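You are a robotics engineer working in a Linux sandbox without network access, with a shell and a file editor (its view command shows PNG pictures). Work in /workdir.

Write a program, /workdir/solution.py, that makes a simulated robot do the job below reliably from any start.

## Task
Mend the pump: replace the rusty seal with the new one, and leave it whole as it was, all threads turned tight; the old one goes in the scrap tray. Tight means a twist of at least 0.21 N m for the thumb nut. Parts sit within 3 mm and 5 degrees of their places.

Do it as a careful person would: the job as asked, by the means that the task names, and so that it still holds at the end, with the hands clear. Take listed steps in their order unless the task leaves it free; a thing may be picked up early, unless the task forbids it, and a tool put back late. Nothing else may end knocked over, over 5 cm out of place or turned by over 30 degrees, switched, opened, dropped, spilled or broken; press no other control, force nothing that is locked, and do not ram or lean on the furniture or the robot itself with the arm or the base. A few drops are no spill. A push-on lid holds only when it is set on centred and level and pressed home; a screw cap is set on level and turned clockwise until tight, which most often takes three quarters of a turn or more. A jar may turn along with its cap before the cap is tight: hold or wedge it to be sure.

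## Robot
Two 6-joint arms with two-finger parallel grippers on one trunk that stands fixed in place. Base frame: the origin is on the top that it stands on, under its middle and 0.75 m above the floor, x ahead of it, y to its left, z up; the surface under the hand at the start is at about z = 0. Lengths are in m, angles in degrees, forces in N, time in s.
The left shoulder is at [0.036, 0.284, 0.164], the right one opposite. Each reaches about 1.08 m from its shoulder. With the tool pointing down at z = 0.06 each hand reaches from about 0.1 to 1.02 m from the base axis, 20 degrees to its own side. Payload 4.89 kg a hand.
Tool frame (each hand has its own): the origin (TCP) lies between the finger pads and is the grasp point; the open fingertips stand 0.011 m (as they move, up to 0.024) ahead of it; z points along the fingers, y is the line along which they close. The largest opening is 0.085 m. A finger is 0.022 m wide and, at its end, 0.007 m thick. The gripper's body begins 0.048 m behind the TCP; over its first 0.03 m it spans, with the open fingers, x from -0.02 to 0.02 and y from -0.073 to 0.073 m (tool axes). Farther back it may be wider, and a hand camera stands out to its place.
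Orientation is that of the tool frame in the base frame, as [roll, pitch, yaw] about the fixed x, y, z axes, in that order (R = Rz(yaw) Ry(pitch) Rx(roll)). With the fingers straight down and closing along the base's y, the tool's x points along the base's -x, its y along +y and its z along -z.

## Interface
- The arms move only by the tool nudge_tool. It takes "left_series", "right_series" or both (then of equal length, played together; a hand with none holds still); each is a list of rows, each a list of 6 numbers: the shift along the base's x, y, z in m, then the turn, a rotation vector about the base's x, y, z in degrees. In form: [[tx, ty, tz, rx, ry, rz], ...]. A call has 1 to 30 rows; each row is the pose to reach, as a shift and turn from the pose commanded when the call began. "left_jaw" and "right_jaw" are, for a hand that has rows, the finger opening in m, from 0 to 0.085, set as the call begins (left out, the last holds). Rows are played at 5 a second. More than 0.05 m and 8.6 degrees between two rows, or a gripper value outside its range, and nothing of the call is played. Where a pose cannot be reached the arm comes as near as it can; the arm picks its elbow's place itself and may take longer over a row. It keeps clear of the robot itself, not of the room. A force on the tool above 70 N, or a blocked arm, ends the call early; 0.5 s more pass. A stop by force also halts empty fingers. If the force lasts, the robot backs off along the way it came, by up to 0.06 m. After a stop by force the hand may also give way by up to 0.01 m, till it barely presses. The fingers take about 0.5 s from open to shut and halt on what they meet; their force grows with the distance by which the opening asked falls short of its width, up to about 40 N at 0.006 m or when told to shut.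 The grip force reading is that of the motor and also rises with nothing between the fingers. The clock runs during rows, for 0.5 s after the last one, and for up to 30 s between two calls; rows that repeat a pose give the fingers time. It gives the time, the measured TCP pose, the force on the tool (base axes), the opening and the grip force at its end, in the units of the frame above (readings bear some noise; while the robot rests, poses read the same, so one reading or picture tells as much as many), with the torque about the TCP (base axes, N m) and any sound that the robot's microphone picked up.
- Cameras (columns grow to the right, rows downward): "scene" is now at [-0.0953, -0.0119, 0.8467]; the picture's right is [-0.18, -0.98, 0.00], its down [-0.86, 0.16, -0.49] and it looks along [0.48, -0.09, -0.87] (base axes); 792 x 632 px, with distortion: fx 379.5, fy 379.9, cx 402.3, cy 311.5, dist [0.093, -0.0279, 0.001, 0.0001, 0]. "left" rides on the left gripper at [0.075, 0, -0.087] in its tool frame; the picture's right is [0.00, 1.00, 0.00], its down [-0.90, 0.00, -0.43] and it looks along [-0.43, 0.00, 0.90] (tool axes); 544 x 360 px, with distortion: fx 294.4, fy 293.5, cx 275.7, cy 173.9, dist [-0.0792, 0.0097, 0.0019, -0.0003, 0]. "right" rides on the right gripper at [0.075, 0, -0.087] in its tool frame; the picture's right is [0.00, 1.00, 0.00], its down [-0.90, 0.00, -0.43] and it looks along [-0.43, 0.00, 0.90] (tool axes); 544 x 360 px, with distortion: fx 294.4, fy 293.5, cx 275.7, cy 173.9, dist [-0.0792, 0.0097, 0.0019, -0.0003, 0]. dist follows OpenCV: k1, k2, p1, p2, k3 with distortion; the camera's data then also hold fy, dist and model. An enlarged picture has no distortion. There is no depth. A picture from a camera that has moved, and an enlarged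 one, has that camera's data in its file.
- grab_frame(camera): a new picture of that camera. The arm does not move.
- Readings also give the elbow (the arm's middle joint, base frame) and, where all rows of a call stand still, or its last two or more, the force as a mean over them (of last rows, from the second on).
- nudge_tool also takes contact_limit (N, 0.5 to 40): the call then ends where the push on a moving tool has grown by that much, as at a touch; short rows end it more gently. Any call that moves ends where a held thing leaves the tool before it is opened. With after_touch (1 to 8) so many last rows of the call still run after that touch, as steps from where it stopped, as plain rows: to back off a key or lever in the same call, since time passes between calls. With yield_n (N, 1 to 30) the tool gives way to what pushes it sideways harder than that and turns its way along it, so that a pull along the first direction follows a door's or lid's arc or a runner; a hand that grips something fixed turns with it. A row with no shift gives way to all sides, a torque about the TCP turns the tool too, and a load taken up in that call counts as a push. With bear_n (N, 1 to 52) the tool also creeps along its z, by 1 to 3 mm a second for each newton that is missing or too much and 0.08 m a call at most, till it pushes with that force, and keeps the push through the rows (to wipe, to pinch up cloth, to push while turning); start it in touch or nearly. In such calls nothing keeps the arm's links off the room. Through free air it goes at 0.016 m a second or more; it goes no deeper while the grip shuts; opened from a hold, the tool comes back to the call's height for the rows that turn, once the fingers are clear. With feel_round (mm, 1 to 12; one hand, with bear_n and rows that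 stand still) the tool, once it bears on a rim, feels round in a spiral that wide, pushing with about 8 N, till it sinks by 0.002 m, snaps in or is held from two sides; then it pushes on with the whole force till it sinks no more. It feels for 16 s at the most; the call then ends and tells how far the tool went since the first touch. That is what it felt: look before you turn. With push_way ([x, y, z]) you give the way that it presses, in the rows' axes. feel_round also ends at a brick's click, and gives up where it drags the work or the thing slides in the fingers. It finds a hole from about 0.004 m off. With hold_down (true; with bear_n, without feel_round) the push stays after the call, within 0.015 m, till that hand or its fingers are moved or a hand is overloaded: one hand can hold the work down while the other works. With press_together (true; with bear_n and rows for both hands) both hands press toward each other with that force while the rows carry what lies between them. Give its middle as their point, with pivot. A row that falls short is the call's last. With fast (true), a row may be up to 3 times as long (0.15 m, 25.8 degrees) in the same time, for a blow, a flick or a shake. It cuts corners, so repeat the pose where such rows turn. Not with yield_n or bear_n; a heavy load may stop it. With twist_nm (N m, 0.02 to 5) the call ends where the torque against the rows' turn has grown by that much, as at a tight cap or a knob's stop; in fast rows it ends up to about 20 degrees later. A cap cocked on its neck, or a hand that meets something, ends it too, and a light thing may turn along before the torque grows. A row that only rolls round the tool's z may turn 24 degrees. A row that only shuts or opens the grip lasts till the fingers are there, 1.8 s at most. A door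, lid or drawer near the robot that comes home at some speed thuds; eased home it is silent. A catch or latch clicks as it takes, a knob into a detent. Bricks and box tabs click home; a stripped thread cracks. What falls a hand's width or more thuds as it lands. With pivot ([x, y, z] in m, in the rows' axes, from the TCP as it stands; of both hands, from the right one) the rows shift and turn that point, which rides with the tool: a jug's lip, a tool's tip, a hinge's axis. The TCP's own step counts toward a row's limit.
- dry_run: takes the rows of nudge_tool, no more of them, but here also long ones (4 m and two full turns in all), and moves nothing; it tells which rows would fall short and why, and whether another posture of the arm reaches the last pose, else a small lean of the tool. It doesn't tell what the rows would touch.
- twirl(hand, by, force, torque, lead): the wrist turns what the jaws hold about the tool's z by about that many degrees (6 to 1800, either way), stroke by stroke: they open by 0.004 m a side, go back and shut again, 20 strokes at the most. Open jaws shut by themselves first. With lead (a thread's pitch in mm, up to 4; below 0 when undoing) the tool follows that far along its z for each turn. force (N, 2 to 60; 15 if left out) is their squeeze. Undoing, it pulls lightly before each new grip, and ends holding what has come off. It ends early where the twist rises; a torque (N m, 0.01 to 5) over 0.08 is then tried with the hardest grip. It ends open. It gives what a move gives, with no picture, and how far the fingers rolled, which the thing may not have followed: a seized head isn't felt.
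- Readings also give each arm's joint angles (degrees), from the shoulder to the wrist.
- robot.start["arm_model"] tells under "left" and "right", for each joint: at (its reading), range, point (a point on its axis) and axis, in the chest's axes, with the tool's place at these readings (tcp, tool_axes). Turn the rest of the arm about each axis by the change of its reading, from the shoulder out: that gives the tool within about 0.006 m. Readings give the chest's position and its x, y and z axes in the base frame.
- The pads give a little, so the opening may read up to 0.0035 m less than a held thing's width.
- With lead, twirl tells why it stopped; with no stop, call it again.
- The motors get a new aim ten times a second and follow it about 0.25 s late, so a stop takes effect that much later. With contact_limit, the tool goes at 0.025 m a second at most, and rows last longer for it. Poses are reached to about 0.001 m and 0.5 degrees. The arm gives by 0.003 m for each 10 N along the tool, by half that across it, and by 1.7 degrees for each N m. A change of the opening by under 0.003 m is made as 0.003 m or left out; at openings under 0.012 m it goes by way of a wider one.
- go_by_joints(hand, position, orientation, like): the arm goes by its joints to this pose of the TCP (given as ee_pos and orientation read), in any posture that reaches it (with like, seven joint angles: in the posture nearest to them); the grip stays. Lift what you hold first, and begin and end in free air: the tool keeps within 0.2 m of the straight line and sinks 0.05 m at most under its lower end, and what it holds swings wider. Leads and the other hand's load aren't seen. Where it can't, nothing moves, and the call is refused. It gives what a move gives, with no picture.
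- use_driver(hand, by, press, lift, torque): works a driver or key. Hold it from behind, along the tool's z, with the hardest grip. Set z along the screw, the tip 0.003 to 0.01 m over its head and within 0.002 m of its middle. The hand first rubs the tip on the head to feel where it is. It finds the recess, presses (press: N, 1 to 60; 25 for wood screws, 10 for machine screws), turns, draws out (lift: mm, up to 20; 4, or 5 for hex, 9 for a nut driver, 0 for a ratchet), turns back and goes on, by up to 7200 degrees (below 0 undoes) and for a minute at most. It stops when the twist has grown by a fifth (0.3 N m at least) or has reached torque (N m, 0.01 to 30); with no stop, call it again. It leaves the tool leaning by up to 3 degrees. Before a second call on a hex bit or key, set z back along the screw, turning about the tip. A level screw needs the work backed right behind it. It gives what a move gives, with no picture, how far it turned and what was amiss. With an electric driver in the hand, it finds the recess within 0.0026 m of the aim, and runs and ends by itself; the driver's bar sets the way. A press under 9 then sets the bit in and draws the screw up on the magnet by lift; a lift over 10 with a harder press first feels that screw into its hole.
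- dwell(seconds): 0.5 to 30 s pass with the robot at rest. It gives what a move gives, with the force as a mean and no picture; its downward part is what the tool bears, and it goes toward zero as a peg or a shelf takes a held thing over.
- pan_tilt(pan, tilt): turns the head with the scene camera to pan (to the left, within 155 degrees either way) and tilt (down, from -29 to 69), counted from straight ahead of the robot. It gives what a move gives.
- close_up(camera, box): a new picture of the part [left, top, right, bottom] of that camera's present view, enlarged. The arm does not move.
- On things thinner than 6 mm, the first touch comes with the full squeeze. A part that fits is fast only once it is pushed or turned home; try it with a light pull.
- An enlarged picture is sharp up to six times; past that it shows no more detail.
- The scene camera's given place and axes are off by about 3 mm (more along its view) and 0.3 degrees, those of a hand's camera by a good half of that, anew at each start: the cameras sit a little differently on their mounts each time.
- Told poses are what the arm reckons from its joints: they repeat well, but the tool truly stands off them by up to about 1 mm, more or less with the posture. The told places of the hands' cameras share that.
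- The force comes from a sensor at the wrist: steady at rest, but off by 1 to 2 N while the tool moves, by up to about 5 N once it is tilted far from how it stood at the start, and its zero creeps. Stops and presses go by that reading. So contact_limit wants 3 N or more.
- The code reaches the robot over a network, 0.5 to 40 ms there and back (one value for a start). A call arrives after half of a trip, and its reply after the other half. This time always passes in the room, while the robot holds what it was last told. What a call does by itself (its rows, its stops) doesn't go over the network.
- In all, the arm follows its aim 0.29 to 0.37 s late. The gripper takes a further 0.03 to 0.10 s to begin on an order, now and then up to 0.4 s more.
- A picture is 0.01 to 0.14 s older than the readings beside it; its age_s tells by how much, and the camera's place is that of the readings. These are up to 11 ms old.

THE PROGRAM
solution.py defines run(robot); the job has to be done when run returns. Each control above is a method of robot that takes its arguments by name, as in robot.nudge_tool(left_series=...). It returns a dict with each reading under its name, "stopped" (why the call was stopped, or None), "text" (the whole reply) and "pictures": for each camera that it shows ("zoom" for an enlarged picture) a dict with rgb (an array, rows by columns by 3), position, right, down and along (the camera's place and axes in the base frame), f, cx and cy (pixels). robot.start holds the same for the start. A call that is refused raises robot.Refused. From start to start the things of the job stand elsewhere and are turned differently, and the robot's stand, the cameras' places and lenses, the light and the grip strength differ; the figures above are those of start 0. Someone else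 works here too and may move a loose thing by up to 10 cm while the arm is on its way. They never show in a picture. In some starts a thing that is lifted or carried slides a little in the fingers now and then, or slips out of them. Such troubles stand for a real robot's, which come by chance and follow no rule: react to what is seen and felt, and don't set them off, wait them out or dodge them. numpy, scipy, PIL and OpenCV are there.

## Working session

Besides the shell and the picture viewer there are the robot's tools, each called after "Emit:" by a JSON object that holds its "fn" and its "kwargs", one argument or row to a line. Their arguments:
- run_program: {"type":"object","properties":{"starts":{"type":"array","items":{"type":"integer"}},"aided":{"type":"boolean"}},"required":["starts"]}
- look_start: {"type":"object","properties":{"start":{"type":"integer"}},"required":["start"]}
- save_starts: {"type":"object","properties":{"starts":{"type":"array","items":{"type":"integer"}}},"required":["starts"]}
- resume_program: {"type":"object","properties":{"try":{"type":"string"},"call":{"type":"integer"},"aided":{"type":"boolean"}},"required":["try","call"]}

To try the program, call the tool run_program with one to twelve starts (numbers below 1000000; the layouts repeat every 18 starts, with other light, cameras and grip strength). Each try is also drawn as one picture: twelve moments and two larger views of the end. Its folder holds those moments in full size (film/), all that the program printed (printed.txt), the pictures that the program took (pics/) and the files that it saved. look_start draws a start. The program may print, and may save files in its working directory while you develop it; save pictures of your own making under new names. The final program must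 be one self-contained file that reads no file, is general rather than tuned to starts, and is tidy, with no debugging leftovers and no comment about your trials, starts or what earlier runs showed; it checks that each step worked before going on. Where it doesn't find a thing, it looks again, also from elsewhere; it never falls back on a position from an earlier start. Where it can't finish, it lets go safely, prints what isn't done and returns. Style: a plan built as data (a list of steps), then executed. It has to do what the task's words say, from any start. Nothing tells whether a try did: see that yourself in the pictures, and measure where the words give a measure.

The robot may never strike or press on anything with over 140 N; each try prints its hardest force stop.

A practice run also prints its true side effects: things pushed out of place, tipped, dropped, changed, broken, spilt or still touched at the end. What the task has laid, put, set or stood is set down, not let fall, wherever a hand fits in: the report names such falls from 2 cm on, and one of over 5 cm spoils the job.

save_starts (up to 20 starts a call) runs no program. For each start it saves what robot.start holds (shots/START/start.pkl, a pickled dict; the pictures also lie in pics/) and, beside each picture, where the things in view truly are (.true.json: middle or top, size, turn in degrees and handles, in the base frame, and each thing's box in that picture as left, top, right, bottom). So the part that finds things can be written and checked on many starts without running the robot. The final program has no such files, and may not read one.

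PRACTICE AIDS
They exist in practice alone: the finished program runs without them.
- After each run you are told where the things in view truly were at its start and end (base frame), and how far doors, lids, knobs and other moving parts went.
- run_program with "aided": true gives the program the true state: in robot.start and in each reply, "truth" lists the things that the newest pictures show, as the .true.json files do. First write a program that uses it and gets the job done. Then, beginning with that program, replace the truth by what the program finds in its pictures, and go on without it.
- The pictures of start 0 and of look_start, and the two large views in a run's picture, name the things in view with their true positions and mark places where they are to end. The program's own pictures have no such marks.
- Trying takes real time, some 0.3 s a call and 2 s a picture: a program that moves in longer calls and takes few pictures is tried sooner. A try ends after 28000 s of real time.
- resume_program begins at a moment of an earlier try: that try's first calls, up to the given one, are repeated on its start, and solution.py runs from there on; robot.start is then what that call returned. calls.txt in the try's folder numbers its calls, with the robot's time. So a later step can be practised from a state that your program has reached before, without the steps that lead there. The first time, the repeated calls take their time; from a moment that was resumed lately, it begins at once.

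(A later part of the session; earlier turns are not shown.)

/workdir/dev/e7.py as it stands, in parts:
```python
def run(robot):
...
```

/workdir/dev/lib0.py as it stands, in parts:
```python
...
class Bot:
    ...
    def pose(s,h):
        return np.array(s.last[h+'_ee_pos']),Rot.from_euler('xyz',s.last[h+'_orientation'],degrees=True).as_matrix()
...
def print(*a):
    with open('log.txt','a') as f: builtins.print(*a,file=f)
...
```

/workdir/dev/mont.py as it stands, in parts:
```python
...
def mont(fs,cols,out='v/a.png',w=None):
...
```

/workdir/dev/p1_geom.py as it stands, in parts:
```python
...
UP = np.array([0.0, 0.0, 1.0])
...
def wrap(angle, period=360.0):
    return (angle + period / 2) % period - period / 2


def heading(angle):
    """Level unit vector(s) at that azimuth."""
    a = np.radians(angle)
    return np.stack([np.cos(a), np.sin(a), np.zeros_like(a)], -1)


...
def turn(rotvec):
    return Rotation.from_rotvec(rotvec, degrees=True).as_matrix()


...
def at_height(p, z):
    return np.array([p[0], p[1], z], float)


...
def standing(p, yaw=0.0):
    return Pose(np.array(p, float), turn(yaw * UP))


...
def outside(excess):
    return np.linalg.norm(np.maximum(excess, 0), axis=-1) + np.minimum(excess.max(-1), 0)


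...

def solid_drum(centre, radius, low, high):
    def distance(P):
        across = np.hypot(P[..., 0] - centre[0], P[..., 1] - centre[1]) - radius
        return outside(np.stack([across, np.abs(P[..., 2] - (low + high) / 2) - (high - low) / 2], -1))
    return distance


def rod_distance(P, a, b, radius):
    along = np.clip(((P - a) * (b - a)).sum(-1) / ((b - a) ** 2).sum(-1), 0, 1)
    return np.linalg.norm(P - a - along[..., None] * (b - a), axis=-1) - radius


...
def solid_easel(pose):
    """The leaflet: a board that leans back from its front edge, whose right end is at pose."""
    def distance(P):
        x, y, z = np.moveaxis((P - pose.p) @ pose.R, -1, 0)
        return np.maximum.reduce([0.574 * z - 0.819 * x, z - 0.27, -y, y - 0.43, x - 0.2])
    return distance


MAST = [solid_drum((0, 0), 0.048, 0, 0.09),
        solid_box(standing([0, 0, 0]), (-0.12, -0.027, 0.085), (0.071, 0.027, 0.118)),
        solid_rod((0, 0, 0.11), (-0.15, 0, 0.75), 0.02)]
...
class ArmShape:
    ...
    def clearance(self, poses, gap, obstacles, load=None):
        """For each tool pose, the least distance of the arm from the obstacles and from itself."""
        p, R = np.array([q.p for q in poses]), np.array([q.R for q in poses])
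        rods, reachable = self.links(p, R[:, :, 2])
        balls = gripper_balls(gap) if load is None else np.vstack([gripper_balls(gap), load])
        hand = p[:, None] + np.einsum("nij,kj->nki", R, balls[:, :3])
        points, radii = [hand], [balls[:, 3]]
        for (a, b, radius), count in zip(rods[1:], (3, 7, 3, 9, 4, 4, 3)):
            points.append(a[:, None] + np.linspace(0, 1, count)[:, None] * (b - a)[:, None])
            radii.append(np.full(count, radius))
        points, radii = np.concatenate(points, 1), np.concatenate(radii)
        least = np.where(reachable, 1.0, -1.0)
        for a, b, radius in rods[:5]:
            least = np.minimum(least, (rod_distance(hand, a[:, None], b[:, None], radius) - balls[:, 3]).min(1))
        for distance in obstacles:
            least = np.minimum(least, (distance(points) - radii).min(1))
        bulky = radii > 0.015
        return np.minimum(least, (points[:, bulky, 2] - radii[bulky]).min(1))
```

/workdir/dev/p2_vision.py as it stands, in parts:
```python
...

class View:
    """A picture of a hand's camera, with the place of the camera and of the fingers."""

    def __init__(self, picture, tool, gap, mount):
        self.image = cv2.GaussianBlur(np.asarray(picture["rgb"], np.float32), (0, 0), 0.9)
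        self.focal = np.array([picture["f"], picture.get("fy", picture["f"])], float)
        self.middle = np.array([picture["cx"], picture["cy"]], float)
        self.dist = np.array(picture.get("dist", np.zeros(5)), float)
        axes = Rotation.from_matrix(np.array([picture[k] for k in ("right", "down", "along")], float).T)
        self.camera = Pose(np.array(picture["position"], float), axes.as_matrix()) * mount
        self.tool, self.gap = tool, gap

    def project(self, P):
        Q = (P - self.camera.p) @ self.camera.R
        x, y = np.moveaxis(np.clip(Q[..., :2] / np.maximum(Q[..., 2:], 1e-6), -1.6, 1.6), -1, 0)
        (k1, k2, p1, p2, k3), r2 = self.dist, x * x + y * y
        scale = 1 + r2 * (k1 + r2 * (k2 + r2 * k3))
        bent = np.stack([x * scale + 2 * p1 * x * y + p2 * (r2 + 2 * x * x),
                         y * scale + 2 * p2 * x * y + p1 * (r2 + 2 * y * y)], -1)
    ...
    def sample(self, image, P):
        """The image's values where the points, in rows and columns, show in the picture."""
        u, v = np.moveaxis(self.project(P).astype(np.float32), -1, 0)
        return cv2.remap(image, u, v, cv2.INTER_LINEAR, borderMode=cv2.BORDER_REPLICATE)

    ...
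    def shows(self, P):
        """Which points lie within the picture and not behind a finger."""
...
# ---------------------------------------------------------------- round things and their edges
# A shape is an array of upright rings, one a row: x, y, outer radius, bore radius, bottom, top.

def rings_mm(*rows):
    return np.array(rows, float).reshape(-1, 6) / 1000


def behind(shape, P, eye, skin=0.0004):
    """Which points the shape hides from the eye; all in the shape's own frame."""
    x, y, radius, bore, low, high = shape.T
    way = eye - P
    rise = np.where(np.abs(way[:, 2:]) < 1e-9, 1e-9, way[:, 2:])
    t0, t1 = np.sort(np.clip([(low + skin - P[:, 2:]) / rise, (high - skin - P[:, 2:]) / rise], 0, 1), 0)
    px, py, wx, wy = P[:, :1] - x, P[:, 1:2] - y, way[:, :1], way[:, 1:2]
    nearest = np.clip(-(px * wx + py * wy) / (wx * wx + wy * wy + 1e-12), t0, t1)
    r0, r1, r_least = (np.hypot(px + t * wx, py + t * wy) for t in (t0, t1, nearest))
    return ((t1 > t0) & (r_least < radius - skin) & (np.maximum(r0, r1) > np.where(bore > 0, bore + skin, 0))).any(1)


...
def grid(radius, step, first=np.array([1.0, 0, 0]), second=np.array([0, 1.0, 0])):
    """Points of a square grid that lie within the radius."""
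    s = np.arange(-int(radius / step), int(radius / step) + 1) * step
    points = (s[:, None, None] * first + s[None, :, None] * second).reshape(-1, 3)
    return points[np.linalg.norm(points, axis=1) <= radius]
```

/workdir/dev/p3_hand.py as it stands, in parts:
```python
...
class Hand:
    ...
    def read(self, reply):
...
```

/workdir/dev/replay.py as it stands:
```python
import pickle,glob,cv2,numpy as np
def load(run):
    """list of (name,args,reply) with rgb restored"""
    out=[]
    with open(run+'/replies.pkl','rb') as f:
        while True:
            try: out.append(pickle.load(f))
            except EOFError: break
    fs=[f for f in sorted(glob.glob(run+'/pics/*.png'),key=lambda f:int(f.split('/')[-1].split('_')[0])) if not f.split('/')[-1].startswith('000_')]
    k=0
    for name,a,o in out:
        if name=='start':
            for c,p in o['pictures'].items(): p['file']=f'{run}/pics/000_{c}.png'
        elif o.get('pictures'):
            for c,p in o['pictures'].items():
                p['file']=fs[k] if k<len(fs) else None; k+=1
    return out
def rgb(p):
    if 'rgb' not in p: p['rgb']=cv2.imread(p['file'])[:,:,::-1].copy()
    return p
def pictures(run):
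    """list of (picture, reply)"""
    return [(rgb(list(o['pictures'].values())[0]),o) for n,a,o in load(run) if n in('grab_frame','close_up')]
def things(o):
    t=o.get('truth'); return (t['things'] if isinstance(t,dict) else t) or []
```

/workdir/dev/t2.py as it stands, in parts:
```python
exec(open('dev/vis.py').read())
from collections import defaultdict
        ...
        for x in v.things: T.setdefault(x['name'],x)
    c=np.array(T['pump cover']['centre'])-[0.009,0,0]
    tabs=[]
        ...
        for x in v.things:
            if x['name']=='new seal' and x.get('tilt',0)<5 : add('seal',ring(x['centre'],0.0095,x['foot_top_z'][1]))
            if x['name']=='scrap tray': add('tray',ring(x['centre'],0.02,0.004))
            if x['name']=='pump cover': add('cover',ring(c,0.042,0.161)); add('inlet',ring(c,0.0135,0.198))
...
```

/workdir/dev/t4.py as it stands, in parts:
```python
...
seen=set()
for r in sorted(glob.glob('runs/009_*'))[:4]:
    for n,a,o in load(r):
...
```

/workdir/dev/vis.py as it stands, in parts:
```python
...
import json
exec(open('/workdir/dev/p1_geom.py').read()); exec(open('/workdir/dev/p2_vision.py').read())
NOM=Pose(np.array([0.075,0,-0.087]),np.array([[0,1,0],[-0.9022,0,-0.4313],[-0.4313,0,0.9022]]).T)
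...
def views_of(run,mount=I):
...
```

```bash
cd /workdir; python3 - <<'E'
import re
s=open('dev/p1_geom.py').read()
s=s.replace('''def solid_drum(centre, radius, low, high):
    def distance(P):
        across = np.hypot(P[..., 0] - centre[0], P[..., 1] - centre[1]) - radius
        return outside(np.stack([across, np.abs(P[..., 2] - (low + high) / 2) - (high - low) / 2], -1))
    return distance
''','''def rings_mm(*rows):
    """A shape: upright rings, one a row, each as x, y, outer radius, bore radius, bottom and top."""
    return np.array(rows, float).reshape(-1, 6) / 1000


def solid_rings(shape, pose):
    x, y, radius, bore, low, high = shape.T

    def distance(P):
        Q = ((P - pose.p) @ pose.R)[..., None, :]
        r = np.hypot(Q[..., 0] - x, Q[..., 1] - y)
        across = np.maximum(r - radius, np.where(bore > 0, bore - r, -1))
        return outside(np.stack([across, np.maximum(low - Q[..., 2], Q[..., 2] - high)], -1)).min(-1)
    return distance
''')
s=s.replace("MAST = [solid_drum((0, 0), 0.048, 0, 0.09),","MAST = [solid_rings(rings_mm((0, 0, 48, 0, 0, 90)), standing([0, 0, 0])),")
s=s.replace('''        points, radii = np.concatenate(points, 1), np.concatenate(radii)
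        least = np.where(reachable, 1.0, -1.0)
        for a, b, radius in rods[:5]:
            least = np.minimum(least, (rod_distance(hand, a[:, None], b[:, None], radius) - balls[:, 3]).min(1))
        for distance in obstacles:
            least = np.minimum(least, (distance(points) - radii).min(1))
        bulky = radii > 0.015
        return np.minimum(least, (points[:, bulky, 2] - radii[bulky]).min(1))
''','''        points, radii = np.concatenate(points, 1), np.concatenate(radii)
        radii = radii + np.where(radii > 0.015, 0.007, 0.0)
        least = np.where(reachable, (points[..., 2] - radii).min(1), -1.0)
        for a, b, radius in rods[:5]:
            least = np.minimum(least, (rod_distance(hand, a[:, None], b[:, None], radius) - balls[:, 3]).min(1) - 0.01)
        for distance in obstacles:
            least = np.minimum(least, (distance(points) - radii).min(1))
        return least
''')
s=s.replace('"""For each tool pose, the least distance of the arm from the obstacles and from itself."""','"""For each tool pose, the room left between the arm and the bench, the obstacles or itself."""')
open('dev/p1_geom.py','w').write(s)

s=open('dev/p2_vision.py').read()
s=s.replace('''# A shape is an array of upright rings, one a row: x, y, outer radius, bore radius, bottom, top.

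def rings_mm(*rows):
    return np.array(rows, float).reshape(-1, 6) / 1000


''','''
''')
s=s.replace('''class View:
''','''# Colours, as ranges of log(red / green), log(blue / green) and brightness.
COLOURS = {"teal": ((-1.2, -0.1, 20), (-0.25, 0.3, 150)),
           "blue": ((-1.5, 0.38, 25), (-0.2, 2.0, 255)),
           "brass": ((0.0, -4.0, 25), (0.6, -0.5, 255)),
           "red": ((0.7, -0.6, 25), (3.0, 0.3, 255)),
           "rust": ((0.31, -0.5, 35), (0.65, -0.12, 170)),
           "white": ((-0.09, -0.18, 70), (0.1, 0.1, 255)),
           "dark": ((-0.25, -0.3, 0), (0.25, 0.35, 62))}


class View:
''')
s=s.replace('''        self.tool, self.gap = tool, gap

''','''        self.tool, self.gap = tool, gap
        logs = np.log(self.image + 4)
        self.tints = np.dstack([logs[..., 0] - logs[..., 1], logs[..., 2] - logs[..., 1], self.image.mean(-1)])

    def mask(self, colour):
        return cv2.inRange(self.tints, *COLOURS[colour]).astype(np.float32) / 255

''',1)
s+='''

def patch(x0, x1, y0, y1, step=0.003):
    """Points that fill a level rectangle."""
    x, y = np.meshgrid(np.arange(x0, x1, step) + step / 2, np.arange(y0, y1, step) + step / 2, indexing="ij")
    return np.stack([x, y, np.zeros_like(x)], -1)


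def annulus(inner, outer):
    points = grid(outer, (outer - inner) / 5)
    return points[np.linalg.norm(points, axis=1) >= inner]


# ---------------------------------------------------------------- finding things by their colours

def blocked(P, eye, solids, margin=0.004):
    """Which points lie in a solid or behind one, as seen from the eye."""
    rise = np.r_[np.arange(0.0, 0.06, 0.008), np.arange(0.06, 0.3, 0.02)]
    Q = P[:, None] + np.minimum(rise / (eye[2] - P[:, 2:]), 0.8)[..., None] * (eye - P)[:, None]
    return np.any([(distance(Q) < margin).any(1) for distance in solids], 0)


class Chart:
    """Views laid flat on a level grid."""

    def __init__(self, views, bounds, step):
        self.views, self.step, self.cells = views, step, patch(*bounds, step)

    def layer(self, colour, z, known=()):
        """The share of the views that show the colour at each cell, leaving out what known solids hide."""
        P = self.cells + z * UP
        total, count = np.zeros(P.shape[:2], np.float32), np.zeros(P.shape[:2], np.float32)
        for view in self.views:
            seen, mask = view.shows(P), view.sample(view.mask(colour), P)
            if known:
                near = seen & (cv2.dilate(total + mask, np.ones((3, 3))) > 0)
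                seen[near] = ~blocked(P[near], view.camera.p, known)
            total, count = total + mask * seen, count + seen
        return total / np.maximum(count, 1)

    def bare(self):
        """The cells at which some view shows the bare bench: the commonest tint around the robot."""
        bare = np.zeros(self.cells.shape[:2], bool)
        for view in self.views:
            seen, tints = view.shows(self.cells), view.sample(view.tints, self.cells)
            usual = np.median(tints[seen & (np.abs(self.cells[..., 0] - 0.3) < 0.25)], 0)
            bare |= seen & (np.abs(tints - usual)[..., :2] < (0.06, 0.085)).all(-1) & (tints[..., 2] > 0.55 * usual[2])
        return cv2.medianBlur(bare.astype(np.uint8), 3) > 0

    def match(self, marks, yaws=(0.0,)):
        """How well a pattern fits at each cell, and at which yaw. A mark is (layer, points, weight)."""
        scores = np.zeros((len(yaws), *self.cells.shape[:2]), np.float32)
        for score, yaw in zip(scores, yaws):
            for layer, points, weight in marks:
                cells = np.rint(points.reshape(-1, 3) @ turn(yaw * UP).T / self.step).astype(int)[:, :2]
                half = np.abs(cells).max(0)
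                kernel = np.zeros(2 * half + 1, np.float32)
                np.add.at(kernel, tuple((cells + half).T), weight / len(cells))
                score += cv2.filter2D(layer, -1, kernel, borderType=cv2.BORDER_CONSTANT)
        return scores.max(0), np.asarray(yaws)[scores.argmax(0)]

    def best(self, marks, yaws=(0.0,), allowed=True):
        """The pose at which a pattern fits best, and its score."""
        scores, yaws = self.match(marks, yaws)
        cell = np.unravel_index(np.argmax(np.where(allowed, scores, -np.inf)), scores.shape)
        return standing(self.cells[cell], yaws[cell]), float(scores[cell])
'''
open('dev/p2_vision.py','w').write(s)
E
cat > dev/t5.py <<'E'
exec(open('dev/vis.py').read())
import time
STUDS=0.062*heading(np.array([0.,120,240]))
ims=[]
for r in sorted(glob.glob('runs/009_*')):
    vs=views_of(r)[:4]; T={}
    for v in vs:
        for x in v.things: T.setdefault(x['name'],x)
    t0=time.time()
    ch=Chart(vs,(-0.16,0.8,-0.64,0.64),0.004)
    nuts=np.concatenate([s+grid(0.012,0.003) for s in STUDS])
    pump,sp=ch.best([(ch.layer('teal',0.161),annulus(0.028,0.05),1),(ch.layer('brass',0.198),annulus(0.011,0.016),1),(ch.layer('brass',0.177),nuts,1),(ch.layer('brass',0.14),patch(0.005,0.03,-0.085,-0.06),0.7)],np.arange(0,360,6.))
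    c=np.array(T['pump cover']['centre'])-[0.009,0,0]
    t1=time.time()
    known=[solid_rings(rings_mm((0,0,90,0,0,200)),pump)]
    br=ch.layer('brass',0.015,known)
    rim=patch(-0.08,0.08,-0.07,0.07).reshape(-1,3); rim=rim[(np.abs(rim[:,:2])>(0.068,0.058)).any(1)]
    tray,st=ch.best([(br,patch(-0.057,0.057,-0.047,0.047),1),(br,rim,-1)],np.arange(0,180,6.))
    bare=ch.bare(); wh=ch.layer('white',0)
    rows=np.nonzero(bare.sum(1)*0.004>0.15)[0]; wall=ch.cells[rows.max(),0,0]
    b=bare.astype(np.float32)
    lf,sl=ch.best([(wh,patch(0,0.03,0,0.42),1),(b,patch(-0.03,0,0,0.42),1),(b,patch(0,0.03,0,0.42),-1),(wh,patch(0,0.03,-0.05,0),-0.3),(b,patch(0,0.03,-0.05,0),0.3),(b,patch(0,0.03,0,0.05),-0.3)],np.arange(-45,46,3.),ch.cells[...,0]<wall-0.12)
    L=T['leaflet']; lt=standing(at_height(L['centre'],0),L['yaw']+90)*standing([-0.0965,-0.21,0])
    known=MAST+[solid_rings(rings_mm((0,0,55,0,0,165)),pump),solid_easel(lf)]
    bl=ch.layer('blue',0.01,known)
    seal,ss=ch.best([(bl,grid(0.013,0.002),1),(bl,annulus(0.022,0.032),-1)])
    e=lambda a,b:((a[:2]-np.array(b[:2]))*1000).round(0)
    print(r[-7:],'pump',e(pump.p,c),round(pump.yaw),round(sp,2),'tray',e(tray.p,T['scrap tray']['centre']),round(wrap(tray.yaw-T['scrap tray']['yaw'],180)),round(st,2),'leaf',e(lf.p,lt.p),round(lf.yaw-lt.yaw),round(sl,2),'seal',e(seal.p,T['new seal']['centre']),round(ss,2),'wall',round(wall-c[0],3),round(t1-t0,1),round(time.time()-t0,1))
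    ims.append((np.dstack([b*0.6+bl,b*0.6+wh*0.4,b*0.3+br*0.7+wh*0.4])[::-1,::-1]*255).clip(0,255).astype(np.uint8))
mont(ims,4,'v/a.png',w=400)
E
python3 dev/t5.py
```

```text
Traceback (most recent call last):
  File "/workdir/dev/t5.py", line 23, in <module>
    L=T['leaflet']; lt=standing(at_height(L['centre'],0),L['yaw']+90)*standing([-0.0965,-0.21,0])
      ~^^^^^^^^^^^
KeyError: 'leaflet'
```

View /workdir/v/a.png

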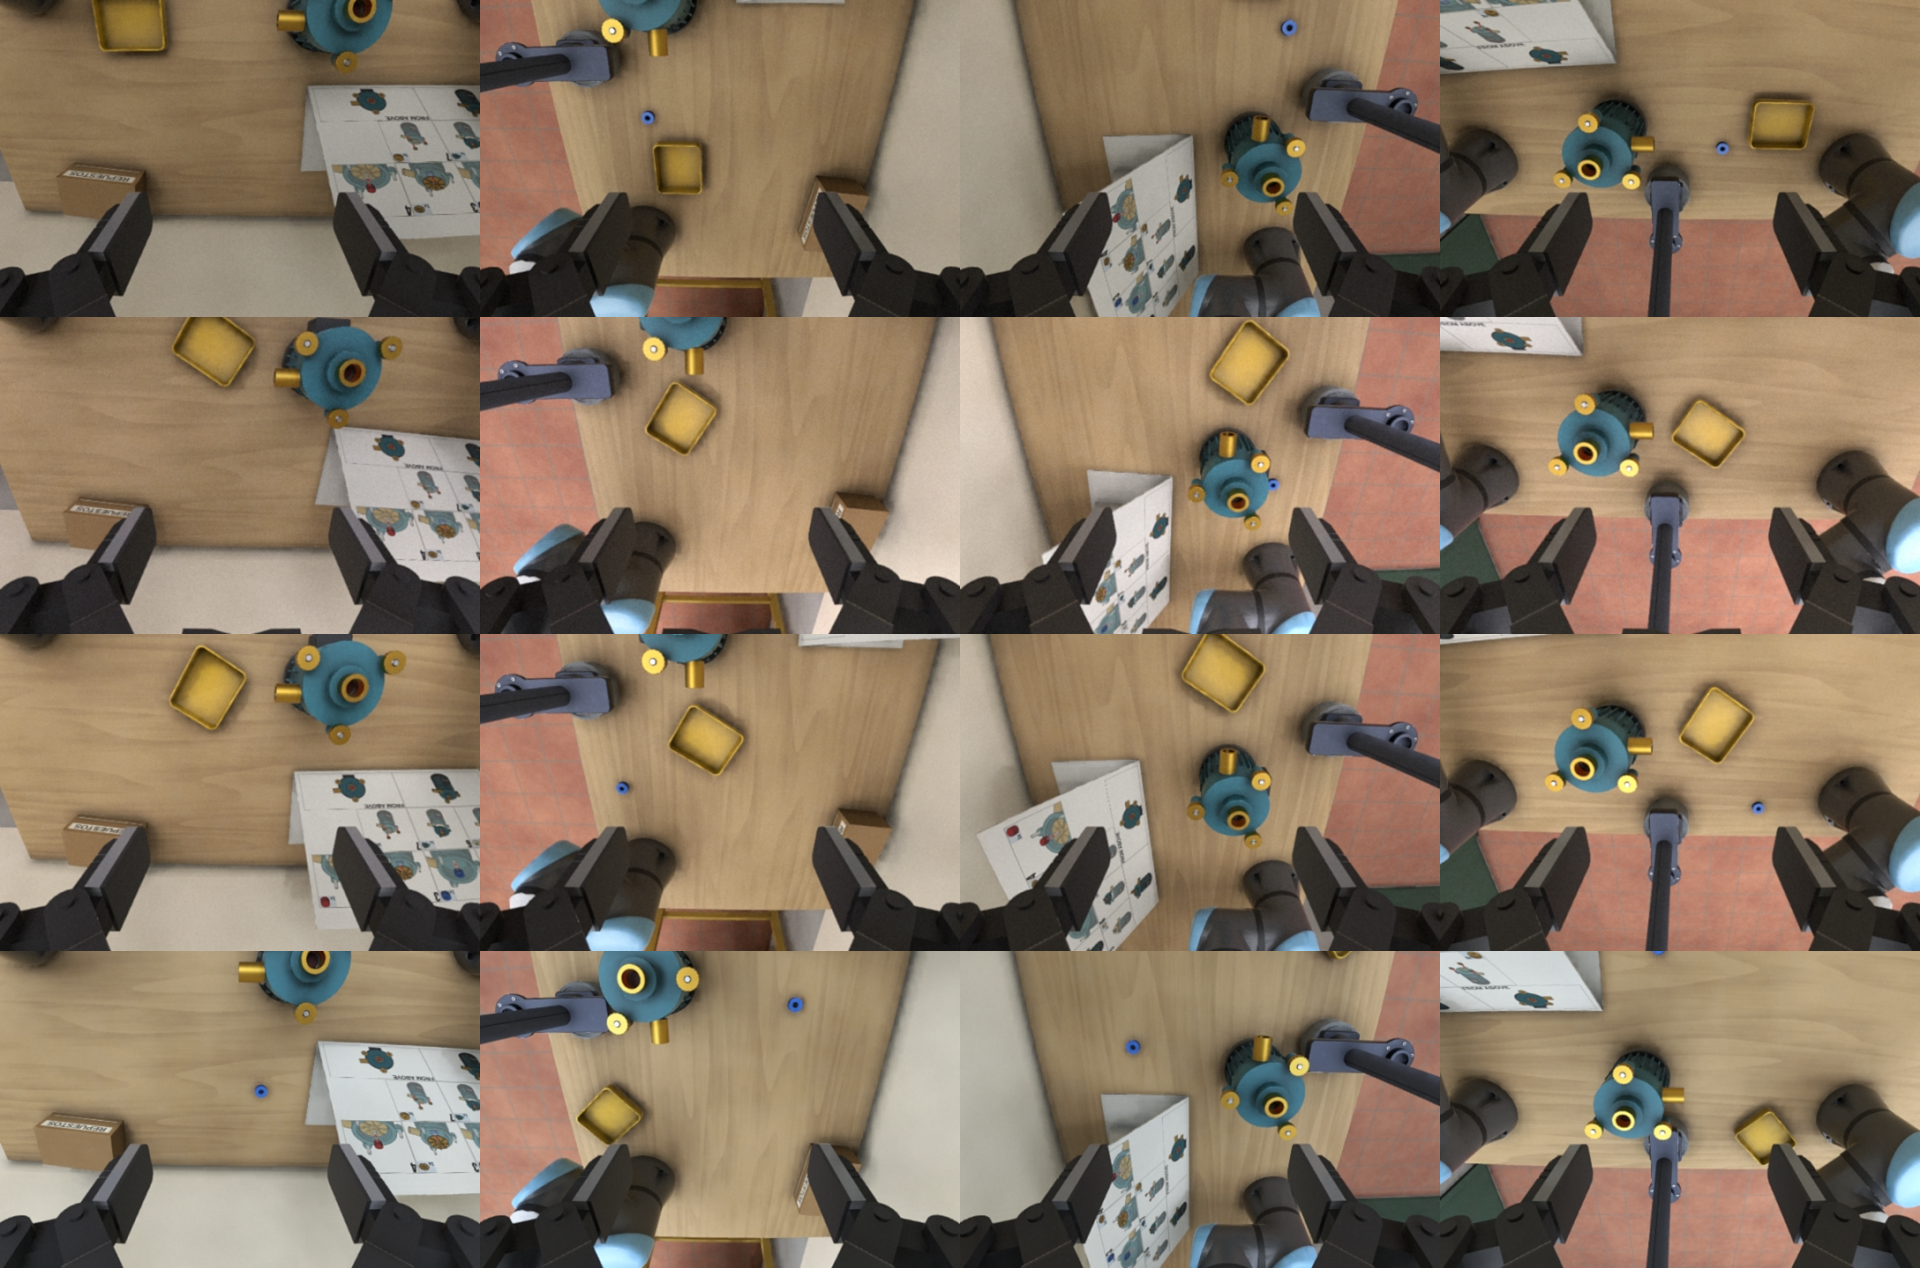

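```bash
cd /workdir; cat >> dev/vis.py <<'E'
def all_truth(run):
    T={}
    for n,a,o in load(run):
        for x in things(o): T.setdefault(x['name'],x)
    lay=int(run.split('start')[-1])%18
    for f in glob.glob(f'/workdir/shots/{lay}/pics/*.true.json'):
        t=json.load(open(f))
        for x in (t['things'] if isinstance(t,dict) else t): T.setdefault(x['name'],x)
    return T
E
python3 - <<'E'
s=open('/workdir/dev/t5.py').read()
s=s.replace('''T={}
    for v in vs:
        for x in v.things: T.setdefault(x['name'],x)
''','''T=all_truth(r)
''').replace("L=T['leaflet']","L=T.get('leaflet',dict(centre=[0,0,0],yaw=0))")
open('/workdir/dev/t5.py','w').write(s)
E
python3 dev/t5.py
```

```text
start18 pump [1. 2.] 0 2.88 tray [-1. -4.] 0 0.98 leaf [ 2. -1.] 1 2.02 seal [1. 0.] 0.57 wall 0.449 0.9 1.9
start19 pump [-1.  0.] 0 2.86 tray [1. 2.] 0 0.97 leaf [ 8. -1.] 1 1.95 seal [0. 1.] 0.68 wall 0.447 0.9 1.9
start20 pump [ 3. -2.] -6 2.9 tray [3. 1.] -2 0.87 leaf [ 3. -3.] 1 2.03 seal [ 6. -1.] 0.61 wall 0.447 0.9 2.0
start21 pump [-1. -4.] 0 2.76 tray [ 1. -3.] -2 0.91 leaf [ 7. -3.] 2 2.0 seal [ 2. -2.] 0.7 wall 0.451 0.9 2.0
start22 pump [ 3. -2.] -6 3.01 tray [1. 0.] 0 0.98 leaf [-1. -3.] -1 2.08 seal [0. 2.] 0.73 wall 0.447 0.9 2.0
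start23 pump [-1.  2.] 0 2.86 tray [3. 1.] 2 0.95 leaf [8. 2.] 1 2.08 seal [3. 4.] 0.67 wall 0.451 0.9 2.0
start25 pump [ 3. -2.] 0 2.7 tray [5. 0.] 0 0.95 leaf [ 5. -5.] 0 2.1 seal [6. 2.] 0.7 wall 0.447 0.9 1.9
start29 pump [1. 0.] 0 2.7 tray [-1. -3.] 0 0.92 leaf [ 8. -2.] 1 1.99 seal [ 1. -2.] 0.83 wall 0.449 0.9 1.9
start30 pump [-1. -2.] 0 2.8 tray [1. 0.] 0 0.98 leaf [ 1. -4.] 0 2.04 seal [ 3. -3.] 0.77 wall 0.447 0.9 1.9
start32 pump [ 1. -2.] 0 2.89 tray [1. 0.] 0 0.98 leaf [ 6. -4.] 1 1.98 seal [4. 0.] 0.68 wall 0.453 0.8 1.8
start33 pump [-1. -4.] 0 2.8 tray [1. 0.] -2 0.94 leaf [ 6. -2.] 1 1.98 seal [2. 0.] 0.72 wall 0.451 0.8 1.9
start34 pump [-1.  0.] 0 2.91 tray [1. 2.] 0 0.98 leaf [-5. -2.] -1 2.07 seal [ 2. -3.] 0.62 wall 0.443 0.9 1.9
```

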